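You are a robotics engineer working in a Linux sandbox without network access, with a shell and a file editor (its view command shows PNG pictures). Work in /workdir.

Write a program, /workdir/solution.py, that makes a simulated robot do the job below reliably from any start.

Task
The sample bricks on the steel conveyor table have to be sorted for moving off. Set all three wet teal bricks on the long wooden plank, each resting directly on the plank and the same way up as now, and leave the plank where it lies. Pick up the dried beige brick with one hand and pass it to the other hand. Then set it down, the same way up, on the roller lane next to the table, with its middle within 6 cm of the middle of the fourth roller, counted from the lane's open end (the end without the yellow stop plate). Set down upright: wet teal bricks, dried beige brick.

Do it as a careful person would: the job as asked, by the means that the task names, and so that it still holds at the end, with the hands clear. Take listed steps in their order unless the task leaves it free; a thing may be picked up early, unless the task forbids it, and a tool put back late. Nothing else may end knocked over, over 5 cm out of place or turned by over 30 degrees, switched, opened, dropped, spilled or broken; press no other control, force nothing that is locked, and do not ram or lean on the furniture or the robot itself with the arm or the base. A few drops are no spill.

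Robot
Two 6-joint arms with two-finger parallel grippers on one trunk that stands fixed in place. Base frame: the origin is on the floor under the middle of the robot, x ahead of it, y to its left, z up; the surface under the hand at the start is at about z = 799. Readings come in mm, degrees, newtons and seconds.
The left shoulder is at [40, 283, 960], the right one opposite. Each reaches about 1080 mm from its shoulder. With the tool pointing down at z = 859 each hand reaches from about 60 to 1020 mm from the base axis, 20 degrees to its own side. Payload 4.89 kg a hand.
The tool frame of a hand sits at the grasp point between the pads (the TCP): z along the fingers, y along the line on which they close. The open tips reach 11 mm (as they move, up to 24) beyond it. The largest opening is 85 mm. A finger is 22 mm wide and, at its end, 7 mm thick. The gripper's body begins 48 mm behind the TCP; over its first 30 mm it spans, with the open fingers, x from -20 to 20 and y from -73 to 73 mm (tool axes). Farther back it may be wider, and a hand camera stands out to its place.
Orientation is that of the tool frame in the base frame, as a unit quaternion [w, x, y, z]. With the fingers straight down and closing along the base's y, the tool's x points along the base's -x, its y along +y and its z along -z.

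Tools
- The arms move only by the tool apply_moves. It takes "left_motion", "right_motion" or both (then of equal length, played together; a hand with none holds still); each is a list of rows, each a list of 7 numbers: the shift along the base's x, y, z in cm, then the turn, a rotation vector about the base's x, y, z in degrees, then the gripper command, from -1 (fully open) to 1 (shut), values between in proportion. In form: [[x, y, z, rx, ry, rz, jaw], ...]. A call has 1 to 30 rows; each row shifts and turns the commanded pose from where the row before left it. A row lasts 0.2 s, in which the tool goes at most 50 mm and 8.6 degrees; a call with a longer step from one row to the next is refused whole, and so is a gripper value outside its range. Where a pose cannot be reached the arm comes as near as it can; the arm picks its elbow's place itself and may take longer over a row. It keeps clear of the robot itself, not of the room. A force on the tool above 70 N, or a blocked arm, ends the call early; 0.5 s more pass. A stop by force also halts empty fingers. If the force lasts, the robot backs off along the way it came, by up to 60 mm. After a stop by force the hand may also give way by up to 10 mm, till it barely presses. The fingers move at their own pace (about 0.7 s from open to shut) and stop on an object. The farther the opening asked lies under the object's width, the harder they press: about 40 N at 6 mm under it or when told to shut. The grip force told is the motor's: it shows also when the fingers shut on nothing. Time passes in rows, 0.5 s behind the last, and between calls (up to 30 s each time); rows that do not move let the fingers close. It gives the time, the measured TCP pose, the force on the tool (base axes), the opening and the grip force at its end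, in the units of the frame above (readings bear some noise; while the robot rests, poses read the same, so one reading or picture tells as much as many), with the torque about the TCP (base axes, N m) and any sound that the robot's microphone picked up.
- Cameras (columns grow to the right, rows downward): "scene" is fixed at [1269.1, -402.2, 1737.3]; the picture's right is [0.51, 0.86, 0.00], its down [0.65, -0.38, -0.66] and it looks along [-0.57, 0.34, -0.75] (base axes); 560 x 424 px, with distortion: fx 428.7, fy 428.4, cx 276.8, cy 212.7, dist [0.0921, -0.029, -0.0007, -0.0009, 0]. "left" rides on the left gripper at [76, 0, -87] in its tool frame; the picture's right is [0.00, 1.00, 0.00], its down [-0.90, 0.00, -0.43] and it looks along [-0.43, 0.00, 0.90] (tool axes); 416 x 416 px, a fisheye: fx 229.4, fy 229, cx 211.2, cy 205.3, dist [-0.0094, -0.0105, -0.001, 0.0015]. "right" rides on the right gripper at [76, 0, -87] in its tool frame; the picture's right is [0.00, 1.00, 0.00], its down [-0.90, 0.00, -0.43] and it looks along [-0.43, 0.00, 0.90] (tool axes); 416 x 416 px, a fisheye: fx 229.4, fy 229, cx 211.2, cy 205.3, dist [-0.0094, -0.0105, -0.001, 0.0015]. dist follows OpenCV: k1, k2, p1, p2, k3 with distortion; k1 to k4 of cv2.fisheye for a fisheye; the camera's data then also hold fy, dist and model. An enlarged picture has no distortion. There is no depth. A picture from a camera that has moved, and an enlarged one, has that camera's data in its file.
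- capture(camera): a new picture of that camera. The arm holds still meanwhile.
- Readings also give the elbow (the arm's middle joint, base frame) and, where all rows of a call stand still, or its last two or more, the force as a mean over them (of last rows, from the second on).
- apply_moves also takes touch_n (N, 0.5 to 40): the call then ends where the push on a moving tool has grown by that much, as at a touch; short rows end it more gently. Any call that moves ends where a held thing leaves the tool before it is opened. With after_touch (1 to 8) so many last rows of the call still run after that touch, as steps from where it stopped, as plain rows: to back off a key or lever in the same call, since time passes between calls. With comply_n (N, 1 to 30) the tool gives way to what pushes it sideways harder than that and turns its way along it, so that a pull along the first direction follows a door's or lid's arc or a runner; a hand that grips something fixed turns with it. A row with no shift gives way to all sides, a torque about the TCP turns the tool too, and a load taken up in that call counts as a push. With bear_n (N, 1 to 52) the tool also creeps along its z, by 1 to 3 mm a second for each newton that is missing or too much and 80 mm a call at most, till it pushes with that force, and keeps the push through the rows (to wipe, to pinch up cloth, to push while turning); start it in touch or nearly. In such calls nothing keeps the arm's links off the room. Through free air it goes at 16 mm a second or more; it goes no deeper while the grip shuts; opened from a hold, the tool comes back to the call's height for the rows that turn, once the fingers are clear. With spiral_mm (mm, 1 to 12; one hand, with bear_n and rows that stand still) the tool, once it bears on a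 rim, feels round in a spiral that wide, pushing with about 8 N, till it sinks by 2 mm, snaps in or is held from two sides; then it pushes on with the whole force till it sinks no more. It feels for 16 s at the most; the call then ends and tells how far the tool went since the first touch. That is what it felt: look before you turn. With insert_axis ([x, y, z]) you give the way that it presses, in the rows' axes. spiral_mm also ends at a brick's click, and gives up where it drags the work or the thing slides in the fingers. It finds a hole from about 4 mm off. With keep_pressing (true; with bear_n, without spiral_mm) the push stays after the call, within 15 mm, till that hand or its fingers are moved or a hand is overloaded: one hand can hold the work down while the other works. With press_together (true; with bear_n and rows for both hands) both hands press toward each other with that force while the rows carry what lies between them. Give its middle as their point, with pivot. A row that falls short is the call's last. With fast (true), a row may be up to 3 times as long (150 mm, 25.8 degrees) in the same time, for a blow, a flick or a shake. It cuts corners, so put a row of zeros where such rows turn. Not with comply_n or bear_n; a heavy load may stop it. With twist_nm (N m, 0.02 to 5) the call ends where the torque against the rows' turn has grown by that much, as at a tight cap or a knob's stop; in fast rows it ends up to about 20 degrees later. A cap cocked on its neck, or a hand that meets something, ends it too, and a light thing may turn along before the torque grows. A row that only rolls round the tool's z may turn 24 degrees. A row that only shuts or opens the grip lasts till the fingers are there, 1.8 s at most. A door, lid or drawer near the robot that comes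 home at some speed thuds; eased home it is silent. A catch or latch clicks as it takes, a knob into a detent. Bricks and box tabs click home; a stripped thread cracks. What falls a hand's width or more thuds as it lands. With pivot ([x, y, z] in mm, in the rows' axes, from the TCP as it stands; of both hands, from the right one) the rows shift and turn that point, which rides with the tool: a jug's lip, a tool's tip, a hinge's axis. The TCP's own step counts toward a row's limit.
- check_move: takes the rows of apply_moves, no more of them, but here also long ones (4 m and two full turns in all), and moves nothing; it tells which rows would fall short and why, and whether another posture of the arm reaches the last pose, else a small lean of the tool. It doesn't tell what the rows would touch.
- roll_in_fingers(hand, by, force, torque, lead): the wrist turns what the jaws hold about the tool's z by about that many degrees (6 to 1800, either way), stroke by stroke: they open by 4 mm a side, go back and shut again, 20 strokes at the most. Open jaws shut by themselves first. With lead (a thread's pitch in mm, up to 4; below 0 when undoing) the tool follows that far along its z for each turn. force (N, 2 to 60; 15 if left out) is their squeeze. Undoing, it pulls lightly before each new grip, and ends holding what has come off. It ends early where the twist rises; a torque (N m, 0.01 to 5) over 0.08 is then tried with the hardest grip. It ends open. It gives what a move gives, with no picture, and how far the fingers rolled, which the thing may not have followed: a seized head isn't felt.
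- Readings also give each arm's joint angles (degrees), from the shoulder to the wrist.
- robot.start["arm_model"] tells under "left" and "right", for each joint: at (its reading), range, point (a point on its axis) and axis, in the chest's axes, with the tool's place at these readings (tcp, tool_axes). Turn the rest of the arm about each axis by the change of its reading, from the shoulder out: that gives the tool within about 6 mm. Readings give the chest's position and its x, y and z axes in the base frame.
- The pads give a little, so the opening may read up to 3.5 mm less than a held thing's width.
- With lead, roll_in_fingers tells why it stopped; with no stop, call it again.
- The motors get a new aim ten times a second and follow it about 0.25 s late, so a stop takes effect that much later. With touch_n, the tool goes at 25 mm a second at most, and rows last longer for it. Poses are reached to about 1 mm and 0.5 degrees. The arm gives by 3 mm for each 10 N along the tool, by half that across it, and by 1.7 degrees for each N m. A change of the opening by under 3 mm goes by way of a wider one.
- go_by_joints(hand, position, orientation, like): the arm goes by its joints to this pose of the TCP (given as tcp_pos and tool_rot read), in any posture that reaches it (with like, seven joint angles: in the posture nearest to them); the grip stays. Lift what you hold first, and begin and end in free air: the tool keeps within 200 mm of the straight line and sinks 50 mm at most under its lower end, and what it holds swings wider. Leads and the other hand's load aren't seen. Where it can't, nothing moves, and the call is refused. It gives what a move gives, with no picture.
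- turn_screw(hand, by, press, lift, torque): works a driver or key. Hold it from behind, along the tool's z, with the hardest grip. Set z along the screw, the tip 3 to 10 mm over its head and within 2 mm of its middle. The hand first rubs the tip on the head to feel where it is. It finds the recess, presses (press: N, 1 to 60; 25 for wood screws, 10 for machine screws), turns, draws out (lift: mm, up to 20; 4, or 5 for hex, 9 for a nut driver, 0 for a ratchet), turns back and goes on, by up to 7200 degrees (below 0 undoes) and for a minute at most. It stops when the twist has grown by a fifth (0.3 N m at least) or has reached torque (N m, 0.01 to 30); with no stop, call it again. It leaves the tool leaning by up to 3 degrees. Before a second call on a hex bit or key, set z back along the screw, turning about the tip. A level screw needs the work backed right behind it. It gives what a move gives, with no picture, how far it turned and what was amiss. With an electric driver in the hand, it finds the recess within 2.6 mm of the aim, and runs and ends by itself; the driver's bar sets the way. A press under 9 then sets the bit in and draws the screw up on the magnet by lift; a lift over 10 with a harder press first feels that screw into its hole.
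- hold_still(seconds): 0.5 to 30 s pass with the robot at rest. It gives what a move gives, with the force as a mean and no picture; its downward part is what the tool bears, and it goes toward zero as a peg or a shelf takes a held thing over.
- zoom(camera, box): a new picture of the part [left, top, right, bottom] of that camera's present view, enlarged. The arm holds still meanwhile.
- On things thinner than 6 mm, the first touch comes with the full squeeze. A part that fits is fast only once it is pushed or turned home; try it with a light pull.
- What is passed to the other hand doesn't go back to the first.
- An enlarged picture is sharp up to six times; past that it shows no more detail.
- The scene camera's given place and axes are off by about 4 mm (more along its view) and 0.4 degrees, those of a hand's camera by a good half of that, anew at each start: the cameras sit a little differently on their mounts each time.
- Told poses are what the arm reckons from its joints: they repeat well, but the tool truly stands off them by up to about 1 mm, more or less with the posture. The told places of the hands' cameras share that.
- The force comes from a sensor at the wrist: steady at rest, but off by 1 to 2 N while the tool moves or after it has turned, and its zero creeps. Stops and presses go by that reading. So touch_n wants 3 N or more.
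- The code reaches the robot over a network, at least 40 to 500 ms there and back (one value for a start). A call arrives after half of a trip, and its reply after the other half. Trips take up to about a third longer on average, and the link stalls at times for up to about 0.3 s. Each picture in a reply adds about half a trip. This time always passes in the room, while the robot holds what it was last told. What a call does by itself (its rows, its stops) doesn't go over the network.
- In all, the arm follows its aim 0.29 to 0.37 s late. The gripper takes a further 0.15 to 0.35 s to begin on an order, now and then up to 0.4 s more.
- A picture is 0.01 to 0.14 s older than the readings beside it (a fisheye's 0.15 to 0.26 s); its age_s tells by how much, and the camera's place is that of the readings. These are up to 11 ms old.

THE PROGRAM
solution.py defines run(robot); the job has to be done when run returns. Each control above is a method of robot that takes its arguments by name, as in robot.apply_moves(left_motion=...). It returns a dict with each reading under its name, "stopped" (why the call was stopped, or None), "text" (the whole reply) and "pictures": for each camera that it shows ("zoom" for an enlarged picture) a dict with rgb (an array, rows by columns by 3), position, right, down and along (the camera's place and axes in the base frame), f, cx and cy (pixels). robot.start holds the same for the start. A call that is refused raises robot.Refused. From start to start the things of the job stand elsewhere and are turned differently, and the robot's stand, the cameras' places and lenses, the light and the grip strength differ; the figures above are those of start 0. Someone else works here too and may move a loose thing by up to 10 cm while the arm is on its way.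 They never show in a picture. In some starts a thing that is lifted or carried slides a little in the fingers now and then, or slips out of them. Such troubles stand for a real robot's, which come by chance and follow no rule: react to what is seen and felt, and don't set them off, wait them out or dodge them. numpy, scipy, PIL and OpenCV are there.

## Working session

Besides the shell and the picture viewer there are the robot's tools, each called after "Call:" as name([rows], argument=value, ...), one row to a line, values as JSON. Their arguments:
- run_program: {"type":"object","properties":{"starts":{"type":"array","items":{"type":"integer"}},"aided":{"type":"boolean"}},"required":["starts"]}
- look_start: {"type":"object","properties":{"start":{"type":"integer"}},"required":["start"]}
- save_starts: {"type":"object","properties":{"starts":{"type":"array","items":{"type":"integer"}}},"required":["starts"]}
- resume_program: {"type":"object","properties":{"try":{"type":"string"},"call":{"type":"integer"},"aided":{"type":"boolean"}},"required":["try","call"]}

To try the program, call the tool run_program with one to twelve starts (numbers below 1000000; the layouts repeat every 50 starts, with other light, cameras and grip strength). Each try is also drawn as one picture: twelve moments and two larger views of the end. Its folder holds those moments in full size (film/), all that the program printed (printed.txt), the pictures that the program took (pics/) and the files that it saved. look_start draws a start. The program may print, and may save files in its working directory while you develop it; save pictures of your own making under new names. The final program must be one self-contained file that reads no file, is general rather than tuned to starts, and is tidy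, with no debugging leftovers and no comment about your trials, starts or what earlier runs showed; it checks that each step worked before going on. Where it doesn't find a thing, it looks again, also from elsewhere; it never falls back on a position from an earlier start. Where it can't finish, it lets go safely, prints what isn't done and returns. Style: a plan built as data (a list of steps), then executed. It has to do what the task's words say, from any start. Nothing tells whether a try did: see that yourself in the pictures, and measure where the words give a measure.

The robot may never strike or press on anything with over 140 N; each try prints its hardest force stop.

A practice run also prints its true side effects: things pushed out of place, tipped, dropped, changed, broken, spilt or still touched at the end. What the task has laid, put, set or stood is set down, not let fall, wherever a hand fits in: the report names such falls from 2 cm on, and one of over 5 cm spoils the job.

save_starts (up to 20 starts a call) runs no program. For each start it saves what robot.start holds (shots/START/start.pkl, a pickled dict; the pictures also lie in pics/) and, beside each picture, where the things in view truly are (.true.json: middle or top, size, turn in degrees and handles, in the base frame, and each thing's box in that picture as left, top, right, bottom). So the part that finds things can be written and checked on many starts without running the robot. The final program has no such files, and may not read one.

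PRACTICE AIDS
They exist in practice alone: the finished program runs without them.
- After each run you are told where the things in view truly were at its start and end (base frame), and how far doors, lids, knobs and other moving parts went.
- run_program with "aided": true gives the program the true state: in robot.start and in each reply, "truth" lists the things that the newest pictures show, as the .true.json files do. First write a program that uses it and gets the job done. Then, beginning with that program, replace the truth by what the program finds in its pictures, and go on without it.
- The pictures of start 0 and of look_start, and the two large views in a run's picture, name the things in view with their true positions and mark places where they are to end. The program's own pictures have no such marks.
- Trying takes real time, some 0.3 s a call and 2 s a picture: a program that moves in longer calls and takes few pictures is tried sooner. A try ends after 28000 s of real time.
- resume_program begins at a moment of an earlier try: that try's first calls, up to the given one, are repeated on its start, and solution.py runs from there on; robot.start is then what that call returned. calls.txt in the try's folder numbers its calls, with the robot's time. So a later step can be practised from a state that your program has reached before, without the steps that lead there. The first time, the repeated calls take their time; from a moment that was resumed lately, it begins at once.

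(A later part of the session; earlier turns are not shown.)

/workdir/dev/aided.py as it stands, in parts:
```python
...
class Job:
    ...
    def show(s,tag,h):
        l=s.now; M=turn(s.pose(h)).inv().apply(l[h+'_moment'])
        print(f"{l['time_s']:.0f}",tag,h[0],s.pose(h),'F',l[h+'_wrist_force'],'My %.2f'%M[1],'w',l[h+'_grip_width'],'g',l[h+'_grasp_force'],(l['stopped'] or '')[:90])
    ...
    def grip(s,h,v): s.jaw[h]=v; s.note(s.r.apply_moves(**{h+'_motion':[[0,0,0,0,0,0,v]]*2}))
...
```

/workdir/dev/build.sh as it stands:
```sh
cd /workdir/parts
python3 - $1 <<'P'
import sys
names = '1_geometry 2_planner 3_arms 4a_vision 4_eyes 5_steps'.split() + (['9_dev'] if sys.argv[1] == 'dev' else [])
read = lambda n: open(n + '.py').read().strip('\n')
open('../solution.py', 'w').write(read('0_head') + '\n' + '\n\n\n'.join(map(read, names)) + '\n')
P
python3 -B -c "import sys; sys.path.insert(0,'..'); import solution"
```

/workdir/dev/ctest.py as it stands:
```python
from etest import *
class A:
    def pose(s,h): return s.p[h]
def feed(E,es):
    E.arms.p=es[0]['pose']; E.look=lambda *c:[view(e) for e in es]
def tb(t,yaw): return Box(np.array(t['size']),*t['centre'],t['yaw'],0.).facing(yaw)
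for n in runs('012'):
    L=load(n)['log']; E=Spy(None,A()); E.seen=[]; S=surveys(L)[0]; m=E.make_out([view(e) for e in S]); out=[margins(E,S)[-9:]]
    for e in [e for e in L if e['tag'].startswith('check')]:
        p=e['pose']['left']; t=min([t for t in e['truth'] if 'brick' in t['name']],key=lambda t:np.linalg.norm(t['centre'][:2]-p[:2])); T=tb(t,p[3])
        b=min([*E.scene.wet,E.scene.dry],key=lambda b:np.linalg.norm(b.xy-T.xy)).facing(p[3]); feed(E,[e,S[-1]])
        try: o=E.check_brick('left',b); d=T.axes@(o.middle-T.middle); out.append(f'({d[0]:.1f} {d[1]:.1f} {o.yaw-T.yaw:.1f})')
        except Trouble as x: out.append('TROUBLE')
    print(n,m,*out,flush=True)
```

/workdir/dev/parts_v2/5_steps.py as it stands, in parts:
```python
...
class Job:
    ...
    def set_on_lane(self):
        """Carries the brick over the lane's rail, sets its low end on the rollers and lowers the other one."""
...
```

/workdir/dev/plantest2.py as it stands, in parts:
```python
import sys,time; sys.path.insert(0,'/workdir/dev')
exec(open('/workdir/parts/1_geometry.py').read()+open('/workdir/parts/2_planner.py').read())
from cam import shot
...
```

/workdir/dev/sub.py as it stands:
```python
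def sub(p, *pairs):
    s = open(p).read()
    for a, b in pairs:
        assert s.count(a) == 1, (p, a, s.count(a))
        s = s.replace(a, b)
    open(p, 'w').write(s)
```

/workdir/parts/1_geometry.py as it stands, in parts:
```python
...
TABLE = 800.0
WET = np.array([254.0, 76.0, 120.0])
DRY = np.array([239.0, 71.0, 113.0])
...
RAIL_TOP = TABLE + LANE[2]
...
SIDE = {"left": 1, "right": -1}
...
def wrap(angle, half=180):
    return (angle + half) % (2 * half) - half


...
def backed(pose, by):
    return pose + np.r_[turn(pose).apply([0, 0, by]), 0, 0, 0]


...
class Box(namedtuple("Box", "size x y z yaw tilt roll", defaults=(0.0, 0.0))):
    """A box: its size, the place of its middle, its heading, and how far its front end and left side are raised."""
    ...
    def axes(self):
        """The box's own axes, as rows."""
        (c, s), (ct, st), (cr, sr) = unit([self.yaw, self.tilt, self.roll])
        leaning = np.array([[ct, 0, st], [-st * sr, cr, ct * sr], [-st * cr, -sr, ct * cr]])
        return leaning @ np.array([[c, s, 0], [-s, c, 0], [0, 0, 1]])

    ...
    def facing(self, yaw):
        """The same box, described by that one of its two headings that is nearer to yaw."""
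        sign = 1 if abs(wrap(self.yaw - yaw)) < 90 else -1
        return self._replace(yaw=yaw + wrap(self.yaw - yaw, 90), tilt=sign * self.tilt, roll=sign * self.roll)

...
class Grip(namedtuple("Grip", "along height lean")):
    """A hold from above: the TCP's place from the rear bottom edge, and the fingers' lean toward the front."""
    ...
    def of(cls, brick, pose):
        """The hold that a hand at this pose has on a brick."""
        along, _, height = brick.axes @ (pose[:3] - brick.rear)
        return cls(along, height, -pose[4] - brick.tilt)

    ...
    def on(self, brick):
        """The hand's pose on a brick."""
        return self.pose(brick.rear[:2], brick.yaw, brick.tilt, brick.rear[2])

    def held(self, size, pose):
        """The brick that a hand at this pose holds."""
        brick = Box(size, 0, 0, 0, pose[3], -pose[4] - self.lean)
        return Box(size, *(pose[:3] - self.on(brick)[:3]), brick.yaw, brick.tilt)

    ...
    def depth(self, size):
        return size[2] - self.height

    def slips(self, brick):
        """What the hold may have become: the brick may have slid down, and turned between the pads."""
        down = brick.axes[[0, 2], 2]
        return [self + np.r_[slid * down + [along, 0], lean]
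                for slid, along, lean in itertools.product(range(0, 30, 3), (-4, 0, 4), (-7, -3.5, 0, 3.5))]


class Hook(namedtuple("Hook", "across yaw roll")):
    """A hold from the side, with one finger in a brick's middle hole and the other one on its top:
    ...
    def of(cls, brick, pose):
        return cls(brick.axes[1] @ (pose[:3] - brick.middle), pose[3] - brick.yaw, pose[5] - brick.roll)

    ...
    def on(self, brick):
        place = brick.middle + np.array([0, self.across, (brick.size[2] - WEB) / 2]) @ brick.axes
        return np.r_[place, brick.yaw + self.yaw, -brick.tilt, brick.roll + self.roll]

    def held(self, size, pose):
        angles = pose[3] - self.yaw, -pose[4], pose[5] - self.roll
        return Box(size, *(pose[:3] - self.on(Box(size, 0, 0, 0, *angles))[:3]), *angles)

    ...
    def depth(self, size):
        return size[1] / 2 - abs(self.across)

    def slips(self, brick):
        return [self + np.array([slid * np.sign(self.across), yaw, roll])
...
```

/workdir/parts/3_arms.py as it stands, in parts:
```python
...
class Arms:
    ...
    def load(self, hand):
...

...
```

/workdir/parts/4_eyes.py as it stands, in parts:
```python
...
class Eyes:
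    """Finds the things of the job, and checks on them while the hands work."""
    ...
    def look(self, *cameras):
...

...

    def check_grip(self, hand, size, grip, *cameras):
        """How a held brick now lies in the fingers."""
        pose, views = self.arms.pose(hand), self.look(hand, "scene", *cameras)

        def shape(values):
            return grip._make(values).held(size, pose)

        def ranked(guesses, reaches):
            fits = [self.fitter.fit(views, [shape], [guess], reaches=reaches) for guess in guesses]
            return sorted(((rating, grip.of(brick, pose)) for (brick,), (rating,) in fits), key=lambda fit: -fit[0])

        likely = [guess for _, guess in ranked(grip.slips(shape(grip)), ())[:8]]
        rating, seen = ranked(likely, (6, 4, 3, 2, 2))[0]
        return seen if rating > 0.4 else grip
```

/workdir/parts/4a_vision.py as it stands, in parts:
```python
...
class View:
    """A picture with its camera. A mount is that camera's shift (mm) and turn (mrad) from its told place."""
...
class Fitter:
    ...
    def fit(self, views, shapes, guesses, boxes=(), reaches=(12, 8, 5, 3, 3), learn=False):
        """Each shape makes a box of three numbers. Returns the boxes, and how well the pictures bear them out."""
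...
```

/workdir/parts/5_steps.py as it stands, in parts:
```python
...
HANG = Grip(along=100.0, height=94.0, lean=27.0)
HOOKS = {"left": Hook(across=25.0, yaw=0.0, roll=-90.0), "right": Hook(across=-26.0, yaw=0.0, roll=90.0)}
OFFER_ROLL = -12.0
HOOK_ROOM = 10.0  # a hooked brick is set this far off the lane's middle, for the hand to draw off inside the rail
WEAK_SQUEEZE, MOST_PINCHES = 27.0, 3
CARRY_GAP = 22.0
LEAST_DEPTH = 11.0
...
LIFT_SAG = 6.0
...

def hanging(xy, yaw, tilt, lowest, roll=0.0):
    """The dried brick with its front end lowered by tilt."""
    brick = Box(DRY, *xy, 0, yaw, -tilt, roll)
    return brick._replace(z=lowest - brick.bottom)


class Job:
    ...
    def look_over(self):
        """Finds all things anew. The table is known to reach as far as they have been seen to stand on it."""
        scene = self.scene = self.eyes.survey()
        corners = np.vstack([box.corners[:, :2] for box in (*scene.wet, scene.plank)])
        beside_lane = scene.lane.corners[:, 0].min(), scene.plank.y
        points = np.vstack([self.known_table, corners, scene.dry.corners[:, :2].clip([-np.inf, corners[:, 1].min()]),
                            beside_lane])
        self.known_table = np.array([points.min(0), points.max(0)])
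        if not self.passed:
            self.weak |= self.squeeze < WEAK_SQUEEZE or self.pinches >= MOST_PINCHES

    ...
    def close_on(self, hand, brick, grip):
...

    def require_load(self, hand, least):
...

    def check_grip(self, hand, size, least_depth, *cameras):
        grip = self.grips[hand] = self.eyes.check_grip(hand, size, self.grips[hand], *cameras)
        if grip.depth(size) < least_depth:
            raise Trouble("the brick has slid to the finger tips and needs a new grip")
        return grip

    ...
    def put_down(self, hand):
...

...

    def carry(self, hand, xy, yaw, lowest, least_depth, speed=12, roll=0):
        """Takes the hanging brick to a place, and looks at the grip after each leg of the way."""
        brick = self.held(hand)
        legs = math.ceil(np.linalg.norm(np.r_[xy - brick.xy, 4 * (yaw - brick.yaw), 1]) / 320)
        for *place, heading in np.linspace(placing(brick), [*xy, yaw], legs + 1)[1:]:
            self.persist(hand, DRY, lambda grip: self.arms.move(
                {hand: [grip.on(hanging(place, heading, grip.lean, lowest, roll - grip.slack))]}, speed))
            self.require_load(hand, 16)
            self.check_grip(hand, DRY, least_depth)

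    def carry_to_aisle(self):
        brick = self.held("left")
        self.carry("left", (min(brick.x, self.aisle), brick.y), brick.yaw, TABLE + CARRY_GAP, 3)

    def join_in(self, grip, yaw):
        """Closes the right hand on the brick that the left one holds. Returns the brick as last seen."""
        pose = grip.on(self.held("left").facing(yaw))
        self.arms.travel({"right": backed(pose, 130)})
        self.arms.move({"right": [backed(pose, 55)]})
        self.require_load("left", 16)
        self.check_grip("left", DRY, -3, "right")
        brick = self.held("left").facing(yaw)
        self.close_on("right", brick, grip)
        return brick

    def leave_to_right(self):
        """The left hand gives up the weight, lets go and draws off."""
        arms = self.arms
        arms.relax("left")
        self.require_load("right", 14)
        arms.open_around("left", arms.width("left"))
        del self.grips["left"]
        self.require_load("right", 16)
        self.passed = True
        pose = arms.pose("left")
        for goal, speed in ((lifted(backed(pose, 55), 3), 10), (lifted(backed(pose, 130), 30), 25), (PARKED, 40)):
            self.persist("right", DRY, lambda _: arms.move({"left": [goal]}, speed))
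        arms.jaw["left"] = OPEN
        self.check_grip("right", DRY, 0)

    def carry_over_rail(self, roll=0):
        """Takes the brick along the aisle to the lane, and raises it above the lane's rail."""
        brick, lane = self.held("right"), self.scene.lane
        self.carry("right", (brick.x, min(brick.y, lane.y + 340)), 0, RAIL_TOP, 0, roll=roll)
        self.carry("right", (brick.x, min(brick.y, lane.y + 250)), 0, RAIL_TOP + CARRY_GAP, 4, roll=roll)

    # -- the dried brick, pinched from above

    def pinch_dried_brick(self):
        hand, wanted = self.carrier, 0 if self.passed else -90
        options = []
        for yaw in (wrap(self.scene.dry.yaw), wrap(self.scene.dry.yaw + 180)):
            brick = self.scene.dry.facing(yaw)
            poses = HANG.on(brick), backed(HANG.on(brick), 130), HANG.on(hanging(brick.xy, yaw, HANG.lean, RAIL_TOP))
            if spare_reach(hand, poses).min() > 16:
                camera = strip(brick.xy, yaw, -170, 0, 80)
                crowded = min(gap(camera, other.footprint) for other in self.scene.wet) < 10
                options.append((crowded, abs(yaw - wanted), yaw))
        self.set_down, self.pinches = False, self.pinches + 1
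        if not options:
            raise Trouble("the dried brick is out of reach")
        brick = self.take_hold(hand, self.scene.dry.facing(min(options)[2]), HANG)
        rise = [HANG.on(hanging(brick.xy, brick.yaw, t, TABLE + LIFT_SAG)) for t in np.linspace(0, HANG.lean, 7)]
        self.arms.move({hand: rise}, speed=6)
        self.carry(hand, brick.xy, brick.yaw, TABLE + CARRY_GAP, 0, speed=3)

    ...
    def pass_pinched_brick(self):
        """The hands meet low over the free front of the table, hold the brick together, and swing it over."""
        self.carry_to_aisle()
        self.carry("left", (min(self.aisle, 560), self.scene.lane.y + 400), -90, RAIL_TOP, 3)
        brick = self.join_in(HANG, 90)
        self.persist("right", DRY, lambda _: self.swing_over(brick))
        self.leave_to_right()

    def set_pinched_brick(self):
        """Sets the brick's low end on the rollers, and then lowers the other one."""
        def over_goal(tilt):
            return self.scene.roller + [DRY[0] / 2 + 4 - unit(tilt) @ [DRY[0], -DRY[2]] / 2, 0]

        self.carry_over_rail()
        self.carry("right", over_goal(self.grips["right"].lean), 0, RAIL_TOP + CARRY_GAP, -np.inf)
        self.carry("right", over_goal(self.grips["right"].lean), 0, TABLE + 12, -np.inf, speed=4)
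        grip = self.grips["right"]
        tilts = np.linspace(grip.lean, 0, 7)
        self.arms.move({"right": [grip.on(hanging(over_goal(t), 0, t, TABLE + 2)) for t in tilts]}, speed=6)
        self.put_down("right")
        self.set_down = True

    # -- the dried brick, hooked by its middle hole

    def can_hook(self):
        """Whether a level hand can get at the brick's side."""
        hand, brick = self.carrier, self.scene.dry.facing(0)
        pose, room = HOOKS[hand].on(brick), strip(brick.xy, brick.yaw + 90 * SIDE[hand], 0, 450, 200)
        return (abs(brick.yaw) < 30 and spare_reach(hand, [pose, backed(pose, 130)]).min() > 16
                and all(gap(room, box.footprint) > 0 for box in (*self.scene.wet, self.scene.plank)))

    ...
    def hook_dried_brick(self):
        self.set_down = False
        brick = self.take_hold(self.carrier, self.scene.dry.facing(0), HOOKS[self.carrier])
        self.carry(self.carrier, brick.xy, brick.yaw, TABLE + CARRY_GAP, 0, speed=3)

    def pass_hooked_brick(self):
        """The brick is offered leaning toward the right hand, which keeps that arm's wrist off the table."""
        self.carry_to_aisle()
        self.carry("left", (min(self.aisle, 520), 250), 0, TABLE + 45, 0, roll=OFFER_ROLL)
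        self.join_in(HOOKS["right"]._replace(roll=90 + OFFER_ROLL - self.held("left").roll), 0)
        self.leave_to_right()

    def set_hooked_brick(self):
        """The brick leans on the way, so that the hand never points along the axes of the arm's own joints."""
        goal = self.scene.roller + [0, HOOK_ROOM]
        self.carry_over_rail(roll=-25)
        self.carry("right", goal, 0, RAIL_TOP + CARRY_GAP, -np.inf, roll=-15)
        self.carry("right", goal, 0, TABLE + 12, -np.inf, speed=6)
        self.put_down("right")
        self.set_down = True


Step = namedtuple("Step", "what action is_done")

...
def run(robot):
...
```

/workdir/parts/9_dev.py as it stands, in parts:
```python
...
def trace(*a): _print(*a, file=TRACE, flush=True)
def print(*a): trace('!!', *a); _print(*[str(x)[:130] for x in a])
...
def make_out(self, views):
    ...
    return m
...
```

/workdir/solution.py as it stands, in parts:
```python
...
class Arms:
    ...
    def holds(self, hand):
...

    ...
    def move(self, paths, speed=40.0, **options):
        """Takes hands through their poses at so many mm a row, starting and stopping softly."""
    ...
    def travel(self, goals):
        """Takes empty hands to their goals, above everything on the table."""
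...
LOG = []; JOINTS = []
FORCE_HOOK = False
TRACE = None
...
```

```bash
cd /workdir; for r in 014_start1 014_start3 013_start9 015_start50 027_start56 027_start73; do echo == $r; grep -v 'relax\|survey [lr]' runs/$r/trace.txt | awk '/ w 71\./{f=1} f' | grep -v '^ *grip\|survey' | head -${N:-13} | sed 's/  */ /g' | cut -c1-140; done
```

```text
== 014_start1
195 close_on l [589 628 893 -63 0 -27] F [4 0 0] w 71.5 g 20 | [598 611 856] y117 t0 in [ 0 1 -42] 
202 lift_dri l [599 611 954 -63 0 0] F [ 0 1 -31] w 71.2 g 20 | [599 612 908] y117 t29 in [ -1 0 -45] 
204 carry l [598 611 970 -63 0 1] F [ -1 0 -31] w 71.2 g 20 | [598 612 925] y117 t29 in [ -1 0 -45] 
208 carry l [481 611 972 -63 0 0] F [ 0 1 -30] w 71.2 g 20 | [481 612 926] y117 t28 in [ -1 0 -46] 
214 carry l [481 339 979 -77 0 0] F [ -1 2 -30] w 71.2 g 20 | [481 340 933] y103 t28 in [ -1 0 -46] 
221 carry l [481 68 979 -90 0 0] F [ -2 1 -29] w 71.2 g 19 | [482 69 933] y90 t28 in [ -1 1 -46] 
234 close_on r [482 32 959 90 0 -54] F [ 2 -1 0] w 71.5 g 20 | [481 69 933] y90 t28 in [ 0 1 -45] 
240 swing l [481 104 961 -90 0 -54] F [ -4 -3 -15] w 71.5 g 20 | [482 68 932] y90 t24 in [ -2 0 -46] 
240 swing r [482 65 977 90 0 0] F [ 7 1 -13] w 71.5 g 20 | [482 68 932] y90 t24 in [ 3 1 -45] 
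260 carry r [482 37 977 45 0 0] F [ 0 -2 -29] w 71.2 g 19 | [481 38 927] y45 t24 in [ 1 1 -50] 
266 carry r [482 7 977 0 0 0] F [ -1 -5 -31] w 71.2 g 20 | [482 8 926] y0 t24 in [ 0 1 -51] 
270 carry r [ 481 -82 1003 0 0 0] F [ -1 -5 -30] w 71.2 g 20 | [481 -81 952] y0 t25 in [ 0 1 -51] 
277 carry r [ 650 -331 1000 0 0 0] F [ -2 -5 -31] w 71.2 g 20 | [ 650 -330 949] y0 t25 in [ 0 1 -51] 
== 014_start3
300 close_on l [640 757 894 -67 0 -27] F [0 0 0] w 71.6 g 21 | [648 738 856] y113 t0 in [ 1 0 -43] 
307 lift_dri l [648 739 952 -67 0 0] F [ 2 1 -31] w 71.3 g 21 | [648 740 907] y112 t28 in [ -1 0 -45] 
310 carry l [648 739 969 -67 0 0] F [ 1 0 -31] w 71.3 g 20 | [647 740 924] y112 t28 in [ -1 0 -45] 
313 carry l [588 739 972 -67 0 0] F [ 2 1 -31] w 71.3 g 20 | [588 740 927] y112 t28 in [ -1 0 -45] 
320 carry l [579 515 980 -75 0 0] F [ 2 2 -31] w 71.3 g 20 | [579 516 934] y105 t28 in [ -1 0 -46] 
327 carry l [569 292 978 -82 0 0] F [ 1 2 -31] w 71.3 g 20 | [569 292 932] y97 t28 in [ 0 0 -46] 
334 carry l [560 67 979 -90 0 0] F [ 1 3 -30] w 71.3 g 20 | [560 67 933] y90 t27 in [ 0 0 -46] 
350 close_on r [560 33 959 90 0 -55] F [-2 -1 2] w 71.6 g 21 | [560 68 933] y90 t27 in [ 0 0 -44] 
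355 swing l [561 104 962 -90 0 -54] F [ 2 3 -13] w 71.6 g 21 | [561 67 934] y90 t26 in [ -1 0 -47] 
355 swing r [560 66 978 90 0 0] F [ -1 -1 -14] w 71.3 g 21 | [561 67 934] y90 t26 in [ 1 -1 -43] 
375 carry r [560 37 987 45 0 0] F [ 1 0 -30] w 71.3 g 21 | [560 37 931] y45 t27 in [ 0 0 -56] 
382 carry r [560 8 989 0 0 0] F [ 2 -3 -30] w 71.3 g 20 | [560 8 933] y0 t27 in [ 0 0 -56] 
387 carry r [ 561 -82 1012 0 0 0] F [ 3 -1 -30] w 71.3 g 21 | [561 -82 956] y0 t26 in [ 0 0 -57] 
== 013_start9
300 close_on l [745 603 894 -21 0 -27] F [-7 -6 2] w 71.3 g 23 | [763 596 856] y159 t0 in [ 0 0 -43] 
307 lift_dri l [766 598 946 -21 0 -1] F [ 1 1 -30] w 71.3 g 22 | [766 597 899] y159 t22 in [ 0 -1 -47] 
310 carry l [764 598 960 -21 0 0] F [ 1 1 -30] w 71.3 g 23 | [764 598 913] y159 t23 in [ 0 0 -48] 
315 carry l [640 598 961 -21 0 0] F [ 1 0 -30] w 71.3 g 23 | [639 598 899] y159 t23 in [ -1 0 -62] 
321 carry l [600 336 967 -56 0 0] F [ 0 2 -31] w 71.3 g 22 | [600 335 898] y124 t22 in [ 1 0 -69] 
326 carry l [560 73 969 -90 0 0] F [ 0 2 -32] w 71.3 g 22 | [560 72 898] y90 t20 in [ 2 -1 -71] 
!! While trying to pass the dried brick to the other hand: the brick has slid to the finger tips and needs a new grip
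376 close_on l [561 75 894 -89 0 -27] F [-5 0 0] w 71.3 g 22 | [561 56 856] y91 t0 in [ 0 0 -43] 
383 lift_dri l [565 57 946 -89 0 0] F [ 1 0 -30] w 71.3 g 23 | [565 57 897] y91 t22 in [ 0 0 -49] 
386 carry l [563 56 962 -89 0 0] F [ 0 0 -30] w 71.3 g 23 | [562 56 903] y91 t22 in [ 0 0 -59] 
388 carry l [563 56 978 -89 0 0] F [ 0 0 -31] w 71.3 g 23 | [563 56 919] y91 t22 in [ 0 0 -59] 
390 carry l [560 75 978 -90 0 0] F [ 0 0 -30] w 71.3 g 22 | [560 74 918] y90 t22 in [ 1 0 -60] 
404 close_on r [560 38 945 90 0 -50] F [-1 0 0] w 71.6 g 23 | [560 74 918] y90 t22 in [ 2 0 -45] 
== 015_start50
404 close_on l [ 533 624 894 -103 0 -26] F [-1 0 1] w 71.5 g 20 | [528 605 856] y77 t0 in [ 0 0 -42] 
410 lift_dri l [ 530 608 947 -103 1 -5] F [1 0 0] w 11.2 g 2 | [528 599 856] y77 t0 in [ 1 -1 -92] STOP stopped in row 25 (left hand): the h
!! While trying to pick up the dried brick: stopped in row 25 (left hand): the held thing left the tool; the commanded pose is now the measu
450 close_on l [ 532 618 894 -103 0 -27] F [-3 2 2] w 71.3 g 21 | [528 599 856] y77 t0 in [ 0 0 -43] 
456 lift_dri l [ 531 602 950 -102 1 -3] F [ 1 -1 -1] w 37.9 g 2 | [529 593 856] y77 t0 in [ 4 -1 -95] STOP stopped in row 26 (left hand): th
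!! While trying to pick up the dried brick: stopped in row 26 (left hand): the held thing left the tool; the commanded pose is now the measu
496 close_on l [ 533 611 894 -103 0 -27] F [-4 3 0] w 71.5 g 21 | [529 593 856] y77 t0 in [ 0 0 -42] 
501 lift_dri l [ 531 598 947 -103 1 -5] F [1 0 0] w 32.1 g 2 | [529 588 856] y77 t0 in [ 1 -1 -92] STOP stopped in row 24 (left hand): the h
!! While trying to pick up the dried brick: stopped in row 24 (left hand): the held thing left the tool; the commanded pose is now the measu
542 close_on l [ 533 606 893 -103 0 -27] F [-1 0 0] w 71.3 g 21 | [529 588 856] y77 t0 in [ 0 0 -42] 
546 lift_dri l [ 532 597 947 -103 0 -10] F [ 1 -1 -1] w 22.4 g 0 | [529 586 856] y77 t0 in [ -4 -1 -91] STOP stopped in row 20 (left hand): 
!! While trying to pick up the dried brick: stopped in row 20 (left hand): the held thing left the tool; the commanded pose is now the measu
585 close_on l [ 533 604 894 -103 0 -27] F [-2 -1 0] w 71.3 g 20 | [529 586 856] y77 t0 in [ 0 0 -43] 
== 027_start56
267 close_on l [641 879 894 101 -27 0] F [-6 -5 1] w 71.6 g 27 | [637 899 856] y101 t0 in [ 1 0 -43] 
273 pinch_dr l [639 900 950 100 0 0] F [ -1 -1 -32] w 71.2 g 28 | [639 901 907] y100 t26 in [ 1 0 -44] 
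277 carry l [637 898 971 101 0 0] F [ -1 -1 -32] w 71.2 g 28 | [638 899 927] y101 t27 in [ 1 -1 -44] 
282 carry l [505 898 967 101 0 0] F [ -1 -1 -32] w 71.2 g 28 | [506 898 924] y101 t27 in [ 0 -1 -43] 
290 carry l [505 691 977 53 0 0] F [ 0 0 -32] w 71.2 g 27 | [505 691 927] y53 t27 in [ 0 0 -50] 
298 carry l [505 485 982 5 0 0] F [ 1 0 -31] w 71.2 g 27 | [505 485 932] y5 t27 in [ 0 0 -50] 
305 carry l [505 280 984 -42 0 0] F [ 2 2 -30] w 71.2 g 28 | [505 280 934] y-42 t27 in [ -1 0 -50] 
312 carry l [506 73 984 -90 0 0] F [ 3 3 -30] w 71.2 g 27 | [506 74 931] y-90 t27 in [ -1 0 -53] 
330 close_on r [506 38 957 90 -54 -1] F [0 0 0] w 71.6 g 28 | [506 74 931] y-90 t27 in [ 0 0 -44] 
336 swing_ov l [506 116 963 -91 -53 1] F [ -1 0 -13] w 71.2 g 27 | [506 74 930] y-90 t25 in [ -1 0 -54] 
336 swing_ov r [506 73 974 90 0 0] F [ 4 3 -16] w 71.6 g 28 | [506 74 930] y-90 t25 in [ 0 0 -44] 
358 carry r [506 42 982 45 0 0] F [ 0 2 -32] w 71.6 g 28 | [506 42 938] y-135 t25 in [ 1 0 -44] 
364 carry r [506 12 974 0 0 0] F [ -1 3 -33] w 71.6 g 27 | [506 12 929] y-180 t25 in [ 0 0 -45] 
== 027_start73
283 close_on l [724 770 894 74 -27 0] F [4 0 0] w 71.6 g 29 | [729 786 856] y74 t0 in [ -2 0 -42] 
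290 pinch_dr l [729 789 952 73 0 0] F [ 0 2 -31] w 71.6 g 28 | [730 788 910] y74 t24 in [ -1 -1 -42] 
293 carry l [730 788 970 74 0 0] F [ -1 2 -31] w 71.6 g 29 | [730 787 928] y74 t25 in [ -1 -1 -42] 
297 carry l [639 788 964 74 0 0] F [ -1 1 -31] w 71.6 g 29 | [639 787 922] y74 t24 in [ -1 -1 -42] 
306 carry l [613 567 973 20 0 0] F [ 0 3 -30] w 71.6 g 29 | [613 566 932] y19 t25 in [ 0 -1 -41] 
314 carry l [587 346 972 -36 0 0] F [ 0 3 -31] w 71.2 g 28 | [586 346 925] y-36 t25 in [ -1 0 -47] 
321 carry l [560 126 977 -90 0 0] F [ 2 4 -31] w 71.2 g 28 | [559 126 930] y-90 t24 in [ -1 -1 -47] 
338 close_on r [560 91 958 90 -52 0] F [-3 0 0] w 71.6 g 29 | [560 126 930] y-90 t24 in [ -1 -1 -45] 
344 swing_ov l [560 161 960 -90 -51 0] F [ 3 0 -17] w 71.2 g 28 | [560 125 930] y-90 t26 in [ -1 0 -47] 
344 swing_ov r [560 125 975 90 0 0] F [ -5 3 -12] w 71.6 g 29 | [560 125 930] y-90 t26 in [ 0 -1 -45] 
365 carry r [560 95 978 45 0 0] F [ 1 2 -30] w 71.6 g 29 | [560 95 932] y-135 t27 in [ 0 0 -46] 
372 carry r [562 63 978 0 0 0] F [ 4 2 -31] w 71.2 g 28 | [561 63 930] y180 t27 in [ -1 0 -48] 
376 carry r [ 561 -26 1003 0 0 0] F [ 4 2 -31] w 71.2 g 28 | [560 -26 955] y180 t27 in [ -1 0 -48] 
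```

```bash
cd /workdir; cat dev/gtest.py | head -60; grep -h '^   grip' runs/027_start*/trace.txt | grep true | python3 -c "
import sys,re,numpy as np
E=[]
for l in sys.stdin:
    v=[list(map(float,m.split())) for m in re.findall(r'\[([^\]]*)\]',l)]
    E.append((v[0][0]>150,*(np.array(v[0])-v[1])))
E=np.array(E); np.set_printoptions(precision=1,suppress=True)
for w in (1,0):
    e=E[E[:,0]==w][:,1:]; print(w,len(e),np.percentile(e,[0,1,5,50,95,99,100],axis=0).T)
"
```

```text
exec(open('ctest.py').read().split("for n in runs")[0])
for n in runs('01[01]'):
    L=load(n)['log']; E=Eyes(None,A()); E.make_out([view(e) for e in surveys(L)[0]])
    for k,e in enumerate(L):
        if e['tag'] in('plank','held') and e['cam']!='scene':
            h=e['cam']; p=e['pose'][h]; t=min([t for t in e['truth']+L[k+1]['truth'] if 'brick' in t['name']],key=lambda t:np.linalg.norm(t['centre']-p[:3]))
            g=Grip(199 if "start9" in n else 187 if "start5" in n and k>17 else 212,98,0) if e['tag']=='plank' else Grip(100,94.8,27)
            if e['width'][h]>80: h='left'; p=e['pose'][h]
            size=np.array(t['size']); T=Box(size,*t['centre'],p[3],t['tilt']*(1 if e['tag']=='plank' else -1)); a,_,z=T.axes@(p[:3]-T.rear); tg=np.array([a,z,-p[5]-T.tilt]); out=[]
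            for es in([e],[e,L[k+1]]):
                feed(E,es); o=E.check_grip(h,size,g); out.append(np.array(o)-tg if o is not g else 'none'); out.append(round(float(E.fitter.fit([view(x) for x in es],[lambda v:Grip(*v).held(size,p)],[o],reaches=(2,))[1][0]),2))
            print(n,e['tag'],e['cam'],h,tg,*out)
1 57 [[-5.4 -4.8 -3.4  0.   2.1  4.5  7.6]
 [-4.7 -4.  -3.2 -1.7  0.6  1.8  2.8]
 [-1.9 -1.8 -1.7 -0.4  0.9  2.8  4.6]]
0 124 [[ -7.9  -6.9  -1.8   0.8   3.8   8.9  10. ]
 [ -8.8  -4.2  -3.3  -1.8   9.6  29.8  32.4]
 [-13.   -2.9  -1.    0.1   1.1   4.3   4.6]]
```

```bash
cd /workdir; cat > dev/gset.py <<'P'
"""collect check_grip events with mounts and truth"""
import sys, glob, pickle, re
from multiprocessing import Pool
src = ''.join(open(f'/workdir/parts/{n}.py').read() for n in '1_geometry 4a_vision 4_eyes'.split()); exec(src)
cv2.setNumThreads(1)
def view(e): return View(e['cam'], e['pic'], e['pose'][e['cam']] if e['cam'] in SIDE else None)
def one(run):
    L = pickle.load(open(run + '/log.pkl', 'rb'))['log']; E = Eyes(None, None); out = []; buf = []; k = 0; n_survey = 0
    told = [l for l in open(run + '/trace.txt') if l.startswith('   grip')]; fresh = True
    while k < len(L):
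        e = L[k]
        if e['tag'] == 'survey':
            buf.append(e); fresh = True
            if e['cam'] == 'scene':
                if n_survey < 5: E.make_out([view(x) for x in buf[-6:]])
                buf = []; n_survey += 1
            k += 1
        elif e['tag'] == 'check_grip':
            es = L[k:k + 2]; k += 2
            if k < len(L) and L[k]['tag'] == 'check_grip' and L[k]['t'] == e['t'] and L[k]['cam'] != e['cam']: es.append(L[k]); k += 1
            h = e['cam']; p = e['pose'][h]
            t = min([t for x in es for t in x['truth'] if 'brick' in t['name']], key=lambda t: np.linalg.norm(t['centre'] - p[:3]))
            got = list(map(float, re.findall(r'\[([^\]]*)\]', told[len(out)])[0].split()))
            out.append(dict(run=run[-11:], es=[{**x, 'truth': None} for x in es], hand=h, pose=p, t=t, mounts=E.fitter.mounts.copy(), cert=E.fitter.certainty.copy(), got=got, fresh=fresh or out[-1]['hand'] != h, width=e['width'][h], scene=[tuple(b) for b in E.scene.wet]))
            fresh = False
        else: k += 1
    return out
if __name__ == '__main__':
    runs = [r for p in sys.argv[2:] for r in sorted(glob.glob(f'/workdir/runs/{p}*'))]
    with Pool(2) as P: S = sum(P.map(one, runs, 1), [])
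    pickle.dump(S, open(sys.argv[1], 'wb')); print(len(S))
P
time python3 dev/gset.py /tmp/gset.pkl 024 025 026 027
```

```text
300
real	3m35.759s
user	6m59.205s
sys	0m5.440s
```

```bash
cd /workdir; cat > dev/gev.py <<'P'
import sys, pickle
from multiprocessing import Pool
src = ''.join(open(f'/workdir/parts/{n}.py').read() for n in '1_geometry 4a_vision 4_eyes'.split()); exec(src)
cv2.setNumThreads(1); np.set_printoptions(precision=1, suppress=True, linewidth=200)
def view(e): return View(e['cam'], e['pic'], e['pose'][e['cam']] if e['cam'] in SIDE else None)
S = pickle.load(open('/tmp/gset.pkl', 'rb'))
for i, s in enumerate(S):
    p, t = s['pose'], s['t']; s['size'] = size = WET if 'wet' in t['name'] else DRY; s['i'] = i
    s['kind'] = 'wet' if size is WET else 'hook' if abs(p[5]) > 45 else 'pinch'
    yaw = p[3] + wrap(t['yaw'] - p[3], 90)
    if s['kind'] == 'hook':
        s['true'] = Hook.of(Box(size, *t['centre'], yaw, 0, -t['tilt']), p); s['got'] = Hook(*s['got']); nominal = Hook(25, 0, -90) if s['hand'] == 'left' else Hook(-26, 0, 90)
    else:
        s['true'] = Grip.of(Box(size, *t['centre'], p[3], t['tilt'] * (1 if size is WET else -1)), p); s['got'] = Grip(*s['got']); nominal = Grip(100, 94, 27) if size is DRY else Grip(min((212, 199, 187, 179), key=lambda a: abs(a - s['true'].along + 2)), 95, 0)
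    s['prior'] = nominal if s['fresh'] else S[i - 1]['true']
def eyes(s):
    class A:
        pose = lambda self, h: s['es'][0]['pose'][h]
        width = lambda self, h: s['width']
    E = Eyes(None, A()); E.fitter.mounts, E.fitter.certainty = s['mounts'], s['cert']; E.look = lambda *c: [view(e) for e in s['es']]
    return E
def rate(s, g, reaches=()):
    E = eyes(s); (b,), (r,) = E.fitter.fit(E.look(), [lambda v: g._make(v).held(s['size'], s['pose'])], [g], reaches=reaches)
    return round(r, 2), np.array(g.of(b, s['pose']))
if __name__ == '__main__':
    for s in S:
        d = np.array(s['got']) - s['true']
        if np.abs(d).max() > 5.5:
            print(s['i'], s['run'], s['kind'], s['hand'][0], len(s['es']), s['pose'].round()[[0, 1, 3, 5]], 'true', np.array(s['true']), 'err', d, 'r', rate(s, s['got'])[0], 'from true', *rate(s, s['true'], (3, 2, 2)))
P
python3 dev/gev.py | sed 's/  */ /g'
```

```text
30 024_start50 wet l 2 [638. -12. 21. -0.] true [210.2 128.1 11.1] err [-12.3 -8. -5.4] r 0.41 from true 0.69 [210.2 126.1 10.3]
31 024_start50 wet l 2 [797. -31. 0. -0.] true [210.6 122.1 8.4] err [-12.6 -26.9 -15.3] r 0.46 from true 0.75 [209.8 120.9 8.1]
37 024_start57 wet l 2 [799. 323. -1. -0.] true [213.3 96.1 0.3] err [-7. -2.2 -0.1] r 0.57 from true 0.58 [207.2 93.8 0.1]
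38 024_start57 wet l 2 [734. 36. 27. 0.] true [206.1 120.3 4.8] err [ 25.6 -17.7 -11.4] r 0.56 from true 0.66 [205.4 118.4 4.5]
39 024_start57 wet l 2 [795. -80. -14. 0.] true [208.9 122.7 -3.2] err [25.6 -6.8 -5.6] r 0.42 from true 0.81 [206.7 120.9 -3.5]
75 024_start65 hook r 2 [522. 2. 1. 63.] true [-36.6 0.6 91. ] err [ 5.8 -0.2 -2.4] r 0.66 from true 0.68 [-31. 0.6 88.6]
76 024_start65 hook r 2 [521. -92. 0. 64.] true [-36.6 1.4 91. ] err [10. -1.8 -1.4] r 0.5 from true 0.56 [-32.2 0.1 89.2]
137 027_start56 pinch r 2 [ 650. -327. -0. 0.] true [100.4 96.1 25.1] err [ -7.9 23.8 -13. ] r 0.4 from true 0.53 [100.4 96.1 25.5]
157 027_start69 wet l 2 [764. -6. -14. 0.] true [213.4 96.1 -2.1] err [7.6 2.8 4.6] r 0.49 from true 0.47 [211.7 94.4 -2.8]
201 027_start71 pinch r 2 [ 659. -384. -0. 0.] true [98.1 95.8 27. ] err [-5.2 16.1 1.4] r 0.44 from true 0.51 [97.8 94.6 28.5]
242 027_start75 hook l 2 [ 465. 282. -0. -102.] true [ 26.4 -0.2 -91. ] err [ 2.6 -0.3 8.6] r 0.63 from true 0.63 [ 26.3 -0.1 -89.4]
263 027_start76 pinch r 2 [561. -40. -0. -1.] true [99.7 96.7 25.2] err [ 3.9 14. -0.8] r 0.52 from true 0.58 [102. 95.9 25.9]
264 027_start76 pinch r 2 [ 567. -130. -0. 0.] true [99.9 97.1 24.9] err [ 3.8 12.4 -0.5] r 0.52 from true 0.53 [101.8 95.4 25.5]
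265 027_start76 pinch r 2 [ 580. -128. -1. -0.] true [97.5 96.9 27.1] err [ 2.8 5.8 -0. ] r 0.43 from true 0.43 [99.2 95.6 27. ]
266 027_start76 pinch r 2 [ 579. -128. 0. 0.] true [97. 96.7 26.9] err [3.4 9.3 0.1] r 0.49 from true 0.46 [98.5 95.2 26.2]
267 027_start76 pinch r 2 [ 582. -130. 0. 0.] true [97.4 97.2 27.2] err [6.7 9.6 3.2] r 0.44 from true 0.58 [99.9 96.1 28.1]
268 027_start76 pinch r 2 [ 674. -381. -0. -0.] true [97.7 98.7 26.9] err [-6.7 31.6 4.6] r 0.38 from true 0.44 [97.8 98.3 25.1]
269 027_start76 pinch r 2 [ 678. -380. -0. 0.] true [97.9 97.9 26.9] err [-6.9 32.4 4.6] r 0.26 from true 0.45 [99.3 93.7 25.2]
275 027_start77 pinch l 2 [ 596. 460. -121. 0.] true [98. 99.6 24.8] err [10. -8.8 -3. ] r 0.6 from true 0.54 [97.8 97.3 24.6]
276 027_start77 pinch l 2 [ 507. 456. -121. 0.] true [97.9 99.7 24.2] err [ 9.6 -2.6 0.3] r 0.66 from true 0.53 [97.6 97.3 24.6]
```

```bash
cd /workdir; cat > dev/gvar.py <<'P'
import sys; sys.path.insert(0, '/workdir/dev')
from gev import *
def cands(s):
    E = eyes(s); views = E.look(); grip, pose, size = s['prior'], s['pose'], s['size']
    shape = lambda v: grip._make(v).held(size, pose)
    brick = shape(grip); boxes = [b for b in map(Box._make, s['scene']) if size is DRY]
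    def fit(g, reaches):
        (b,), (r,) = E.fitter.fit(views, [shape], [g], boxes, reaches=reaches); return r, np.array(grip.of(b, pose))
    if s['kind'] == 'hook':
        groups = [[grip + np.array([slid * np.sign(grip.across), yaw, roll]) for yaw in (-3, 0, 3) for roll in (-6, -3, 0, 3, 6)] for slid in range(0, 21, 3)]
    else:
        down = brick.axes[[0, 2], 2]
        groups = [[grip + np.r_[slid * down + [along, 0], lean] for along in (-4, 0, 4) for lean in (-7, -3.5, 0, 3.5, 7)] for slid in range(0, 33, 3)]
    raw = [sorted((fit(g, ()) for g in G), key=lambda f: -f[0]) for G in groups]
    top = sorted(sum(raw, []), key=lambda f: -f[0])[:8]
    return dict(top6=[fit(g, (6, 4, 3, 2, 2)) for _, g in top], top3=[fit(g, (3, 2, 2)) for _, g in top], each=[fit(G[0][1], (4, 3, 2, 2)) for G in raw],
                prior=[fit(grip, (3, 2, 2))], prior6=[fit(grip, (6, 4, 3, 2, 2))], raw=sum(raw, []))
if __name__ == '__main__':
    with Pool(2) as P: R = P.map(cands, S, 4)
    pickle.dump(R, open('/tmp/gvar.pkl', 'wb'))
P
time python3 dev/gvar.py
cat > dev/gsel.py <<'P'
import sys; sys.path.insert(0, '/workdir/dev')
from gev import *
R = pickle.load(open('/tmp/gvar.pkl', 'rb'))
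def ev(keys, k, floor=0.4, show=False):
    out = {}
    for s, r in zip(S, R):
        c = sum((r[x] for x in keys), []); rating, g = max(c, key=lambda f: f[0] - k * np.linalg.norm(f[1] - s['prior']))
        if rating < floor: g = np.array(s['prior'])
        out.setdefault(s['kind'], []).append(np.abs(g - s['true']).max())
        if show and out[s['kind']][-1] > 5: print(s['i'], s['run'], s['kind'], np.array(s['true']) - s['prior'], g - s['true'], round(rating, 2))
    print(keys, k, floor, {n: (round(np.mean(e), 2), int(np.sum(np.array(e) > 5)), int(np.sum(np.array(e) > 9))) for n, e in out.items()})
for keys in (['top6'], ['top3'], ['each'], ['each', 'prior'], ['top3', 'prior'], ['top6', 'prior'], ['raw']):
    for k in (0, 0.003, 0.006): ev(keys, k)
ev(['each', 'prior'], 0.003, show=True)
P
python3 dev/gsel.py | sed 's/np.float64//g'
```

```text
['top6'] 0 0.4 {'wet': ((2.15), 3, 0), 'hook': ((2.1), 5, 0), 'pinch': ((2.42), 7, 2)}
['top6'] 0.003 0.4 {'wet': ((2.15), 3, 0), 'hook': ((2.11), 5, 0), 'pinch': ((2.37), 6, 2)}
['top6'] 0.006 0.4 {'wet': ((2.16), 4, 0), 'hook': ((1.93), 3, 0), 'pinch': ((2.24), 3, 1)}
['top3'] 0 0.4 {'wet': ((2.1), 1, 0), 'hook': ((2.12), 5, 0), 'pinch': ((2.44), 9, 3)}
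['top3'] 0.003 0.4 {'wet': ((2.09), 1, 0), 'hook': ((2.08), 4, 0), 'pinch': ((2.3), 6, 2)}
['top3'] 0.006 0.4 {'wet': ((2.09), 1, 0), 'hook': ((2.01), 3, 0), 'pinch': ((2.3), 6, 2)}
['each'] 0 0.4 {'wet': ((2.32), 4, 2), 'hook': ((2.12), 6, 0), 'pinch': ((2.64), 15, 3)}
['each'] 0.003 0.4 {'wet': ((2.05), 1, 0), 'hook': ((2.06), 6, 0), 'pinch': ((2.55), 13, 3)}
['each'] 0.006 0.4 {'wet': ((2.06), 1, 0), 'hook': ((1.97), 4, 0), 'pinch': ((2.36), 10, 0)}
['each', 'prior'] 0 0.4 {'wet': ((2.32), 4, 2), 'hook': ((2.02), 5, 0), 'pinch': ((2.2), 5, 1)}
['each', 'prior'] 0.003 0.4 {'wet': ((2.05), 1, 0), 'hook': ((2.01), 5, 0), 'pinch': ((2.15), 4, 1)}
['each', 'prior'] 0.006 0.4 {'wet': ((2.05), 1, 0), 'hook': ((1.88), 2, 0), 'pinch': ((2.1), 3, 0)}
['top3', 'prior'] 0 0.4 {'wet': ((2.17), 2, 0), 'hook': ((2.11), 5, 0), 'pinch': ((2.19), 5, 1)}
['top3', 'prior'] 0.003 0.4 {'wet': ((2.08), 1, 0), 'hook': ((2.1), 4, 0), 'pinch': ((2.16), 4, 1)}
['top3', 'prior'] 0.006 0.4 {'wet': ((2.09), 1, 0), 'hook': ((2.01), 3, 0), 'pinch': ((2.16), 4, 1)}
['top6', 'prior'] 0 0.4 {'wet': ((2.15), 3, 0), 'hook': ((2.11), 5, 0), 'pinch': ((2.27), 4, 1)}
['top6', 'prior'] 0.003 0.4 {'wet': ((2.15), 3, 0), 'hook': ((2.11), 5, 0), 'pinch': ((2.22), 3, 1)}
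['top6', 'prior'] 0.006 0.4 {'wet': ((2.16), 4, 0), 'hook': ((1.95), 3, 0), 'pinch': ((2.17), 2, 1)}
['raw'] 0 0.4 {'wet': ((2.38), 5, 0), 'hook': ((2.64), 10, 1), 'pinch': ((2.68), 16, 2)}
['raw'] 0.003 0.4 {'wet': ((2.42), 5, 1), 'hook': ((2.45), 9, 0), 'pinch': ((2.21), 11, 1)}
['raw'] 0.006 0.4 {'wet': ((2.97), 4, 3), 'hook': ((2.09), 7, 0), 'pinch': ((1.98), 9, 0)}
37 024_start57 wet [1.3 1.1 0.3] [-7.  -2.2 -0. ] 0.6
52 024_start57 hook [-1.6  0.7  1.8] [ 5.4 -0.1 -1.1] 0.86
75 024_start65 hook [-6.8 -0.5  0.2] [ 5.7 -0.  -2.4] 0.69
76 024_start65 hook [-0.   0.8 -0. ] [ 5.4 -0.6 -3.4] 0.56
92 026_start50 hook [ 0.6  0.3 -0.9] [ 6.  -0.3  1.4] 0.66
118 027_start55 pinch [-0.1 -0.3  0.9] [ 1.6  6.2 -0.4] 0.54
201 027_start71 pinch [-0.6 -1.4  0. ] [-3.5 10.2  3.5] 0.55
242 027_start75 hook [ 0.8 -0.3 -1. ] [ 2.6 -0.2  8.6] 0.67
269 027_start76 pinch [ 0.2 -0.8 -0. ] [-0.6  1.2 -6.9] 0.42
276 027_start77 pinch [-0.1  0.1 -0.7] [ 5.2 -2.5  0.2] 0.59
['each', 'prior'] 0.003 0.4 {'wet': ((2.05), 1, 0), 'hook': ((2.01), 5, 0), 'pinch': ((2.15), 4, 1)}
real	1m38.850s
user	3m14.407s
sys	0m0.700s
```

```bash
cd /workdir; cp -r parts dev/parts_v3; python3 - <<'P'
import sys; sys.path.insert(0,'dev')
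from sub import sub
sub('parts/1_geometry.py',
('''    def slips(self, brick):
        """What the hold may have become: the brick may have slid down, and turned between the pads."""
        down = brick.axes[[0, 2], 2]
        return [self + np.r_[slid * down + [along, 0], lean]
                for slid, along, lean in itertools.product(range(0, 30, 3), (-4, 0, 4), (-7, -3.5, 0, 3.5))]
''','''    def slips(self, brick, slid):
        """What the hold may have become if the brick has slid down that far, and turned between the pads."""
        return [self + np.r_[slid * brick.axes[[0, 2], 2] + [along, 0], lean]
                for along, lean in itertools.product((-4, 0, 4), (-7, -3.5, 0, 3.5, 7))]
'''),
('''    def slips(self, brick):
        return [self + np.array([slid * np.sign(self.across), yaw, roll])
                for slid, yaw, roll in itertools.product(range(0, 21, 3), (-4, 0, 4), range(-8, 9, 4))]
''','''    def slips(self, brick, slid):
        return [self + np.array([slid * np.sign(self.across), yaw, roll])
                for yaw, roll in itertools.product((-3, 0, 3), (-6, -3, 0, 3, 6))]
'''))
s = open('parts/4_eyes.py').read()
s = s[:s.index('    def check_grip(')] + '''    def check_grip(self, hand, size, grip, *cameras):
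        """How a held brick now lies in the fingers. The larger a change, the more clearly it has to show."""
        pose, views = self.arms.pose(hand), self.look(hand, "scene", *cameras)
        boxes = self.scene.wet if size is DRY else []

        def shape(values):
            return grip._make(values).held(size, pose)

        def fit(guess, reaches=()):
            (brick,), (rating,) = self.fitter.fit(views, [shape], [guess], boxes, reaches)
            return rating, grip.of(brick, pose)

        guesses = [max(map(fit, grip.slips(shape(grip), slid)))[1] for slid in range(0, 33, 3)]
        fits = [fit(grip, (3, 2, 2))] + [fit(guess, (4, 3, 2, 2)) for guess in guesses]
        rating, seen = max(fits, key=lambda found: found[0] - 0.006 * math.dist(found[1], grip))
        return seen if rating > 0.4 else grip
'''
open('parts/4_eyes.py','w').write(s)
s = open('parts/5_steps.py').read()
a, b = s.index('    def set_pinched_brick'), s.index('    # -- the dried brick, hooked')
s = s[:a] + '''    def set_pinched_brick(self):
        self.set_on_lane(self.scene.roller, 0)

''' + s[b:]
a, b = s.index('    def set_hooked_brick'), s.index('Step = namedtuple')
s = s[:a] + '''    def set_hooked_brick(self):
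        """On the way the brick leans, so that it hangs below the fingers and the wrist is clear of its dead point."""
        self.set_on_lane(self.scene.roller + [0, HOOK_ROOM], CARRY_ROLL)


''' + s[b:]
a, b = s.index('    def carry_over_rail'), s.index('    # -- the dried brick, pinched')
s = s[:a] + '''    def set_on_lane(self, goal, roll):
        """Takes the brick along the aisle and over the lane's rail, sets its low edge down and tips it upright."""
        def over_goal(*lean):
            corner = DRY * [0.5, 0.5, -0.5]
            return goal + (corner - corner @ hanging(goal, 0, 0, *lean).axes)[:2]

        brick, lane = self.held("right"), self.scene.lane
        self.carry("right", (brick.x, min(brick.y, lane.y + 340)), 0, RAIL_TOP, roll, 0)
        self.carry("right", (brick.x, min(brick.y, lane.y + 250)), 0, RAIL_TOP + CARRY_GAP, roll, 4)
        self.carry("right", over_goal(self.grips["right"].lean, roll), 0, RAIL_TOP + CARRY_GAP, roll)
        self.carry("right", over_goal(self.grips["right"].lean, roll), 0, TABLE + 12, roll, speed=4)
        grip = self.grips["right"]
        leans = np.linspace([grip.lean, roll - grip.slack], 0, 7)
        self.arms.move({"right": [grip.on(hanging(over_goal(*lean), 0, TABLE + 1, *lean)) for lean in leans]}, speed=6)
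        self.put_down("right")
        self.set_down = True

''' + s[b:]
a, b = s.index('    def join_in'), s.index('    def leave_to_right')
s = s[:a] + '''    def offered(self):
        """The brick in the left hand, and the hold that the right hand is to take on it."""
        brick, grip = self.held("left"), self.grips["left"]
        if isinstance(grip, Hook):
            return brick, HOOKS["right"]._replace(roll=HOOKS["right"].roll + grip.slack)
        return brick.facing(90), HANG

    def join_in(self):
        """Closes the right hand on the brick that the left one holds."""
        brick, grip = self.offered()
        self.arms.travel({"right": backed(grip.on(brick), 130)})
        self.arms.move({"right": [backed(grip.on(brick), 55)]})
        self.require_load("left", 16)
        self.check_grip("left", DRY, -3, "right")
        self.close_on("right", *self.offered())

''' + s[b:]
open('parts/5_steps.py','w').write(s)
sub('parts/5_steps.py',
('OFFER_ROLL = -12.0\n', 'OFFER_ROLL, CARRY_ROLL = -12.0, -25.0\n'),
('WEAK_SQUEEZE, MOST_PINCHES = 27.0, 3\n', 'WEAK_SQUEEZE = 27.0\n'),
('self.weak |= self.squeeze < WEAK_SQUEEZE or self.pinches >= MOST_PINCHES', 'self.weak |= self.pinches >= (2 if self.squeeze < WEAK_SQUEEZE else 4)'),
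('def hanging(xy, yaw, tilt, lowest, roll=0.0):', 'def hanging(xy, yaw, lowest, tilt, roll=0.0):'),
('''        grip = self.grips[hand] = self.eyes.check_grip(hand, size, self.grips[hand], *cameras)
        if grip.depth(size) < least_depth:
''','''        """Looks at a hold. The right hand keeps a hooked brick in any case: its wrist cannot go low over the table."""
        grip = self.grips[hand] = self.eyes.check_grip(hand, size, self.grips[hand], *cameras)
        if grip.depth(size) < least_depth and not (hand == "right" and isinstance(grip, Hook)):
'''),
('def carry(self, hand, xy, yaw, lowest, least_depth, speed=12, roll=0):', 'def carry(self, hand, xy, yaw, lowest, roll=0.0, least_depth=-np.inf, speed=12):'),
('hanging(place, heading, grip.lean, lowest, roll - grip.slack)', 'hanging(place, heading, lowest, grip.lean, roll - grip.slack)'),
('brick.yaw, TABLE + CARRY_GAP, 3)', 'brick.yaw, TABLE + CARRY_GAP, least_depth=3)'),
('hanging(brick.xy, yaw, HANG.lean, RAIL_TOP)', 'hanging(brick.xy, yaw, RAIL_TOP, HANG.lean)'),
('hanging(brick.xy, brick.yaw, t, TABLE + LIFT_SAG)', 'hanging(brick.xy, brick.yaw, TABLE + LIFT_SAG, t)'),
('self.carry(hand, brick.xy, brick.yaw, TABLE + CARRY_GAP, 0, speed=3)', 'self.carry(hand, brick.xy, brick.yaw, TABLE + CARRY_GAP, least_depth=0, speed=3)'),
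('self.carry(self.carrier, brick.xy, brick.yaw, TABLE + CARRY_GAP, 0, speed=3)', 'self.carry(self.carrier, brick.xy, brick.yaw, TABLE + CARRY_GAP, least_depth=0, speed=3)'),
('''-90, RAIL_TOP, 3)
        brick = self.join_in(HANG, 90)
''','''-90, RAIL_TOP, least_depth=3)
        self.join_in()
        brick = self.held("right")
'''),
('''TABLE + 45, 0, roll=OFFER_ROLL)
        self.join_in(HOOKS["right"]._replace(roll=90 + OFFER_ROLL - self.held("left").roll), 0)
''','''TABLE + 45, OFFER_ROLL, least_depth=2)
        self.join_in()
'''))
P
sh dev/build.sh dev; sed -i 's/^FORCE_HOOK = False/FORCE_HOOK = True/' solution.py; awk '$2>252 && $2<265' runs/027_start75/calls.txt | tr '\n' ';'; awk 'length>120' parts/[1-5]*.py
```

```text
130 253.1 s apply_moves;131 254.4 s apply_moves;132 256.8 s apply_moves;133 258.8 s apply_moves;134 260.5 s apply_moves;135 264.5 s apply_moves;136 264.6 s capture;137 264.7 s capture;
```

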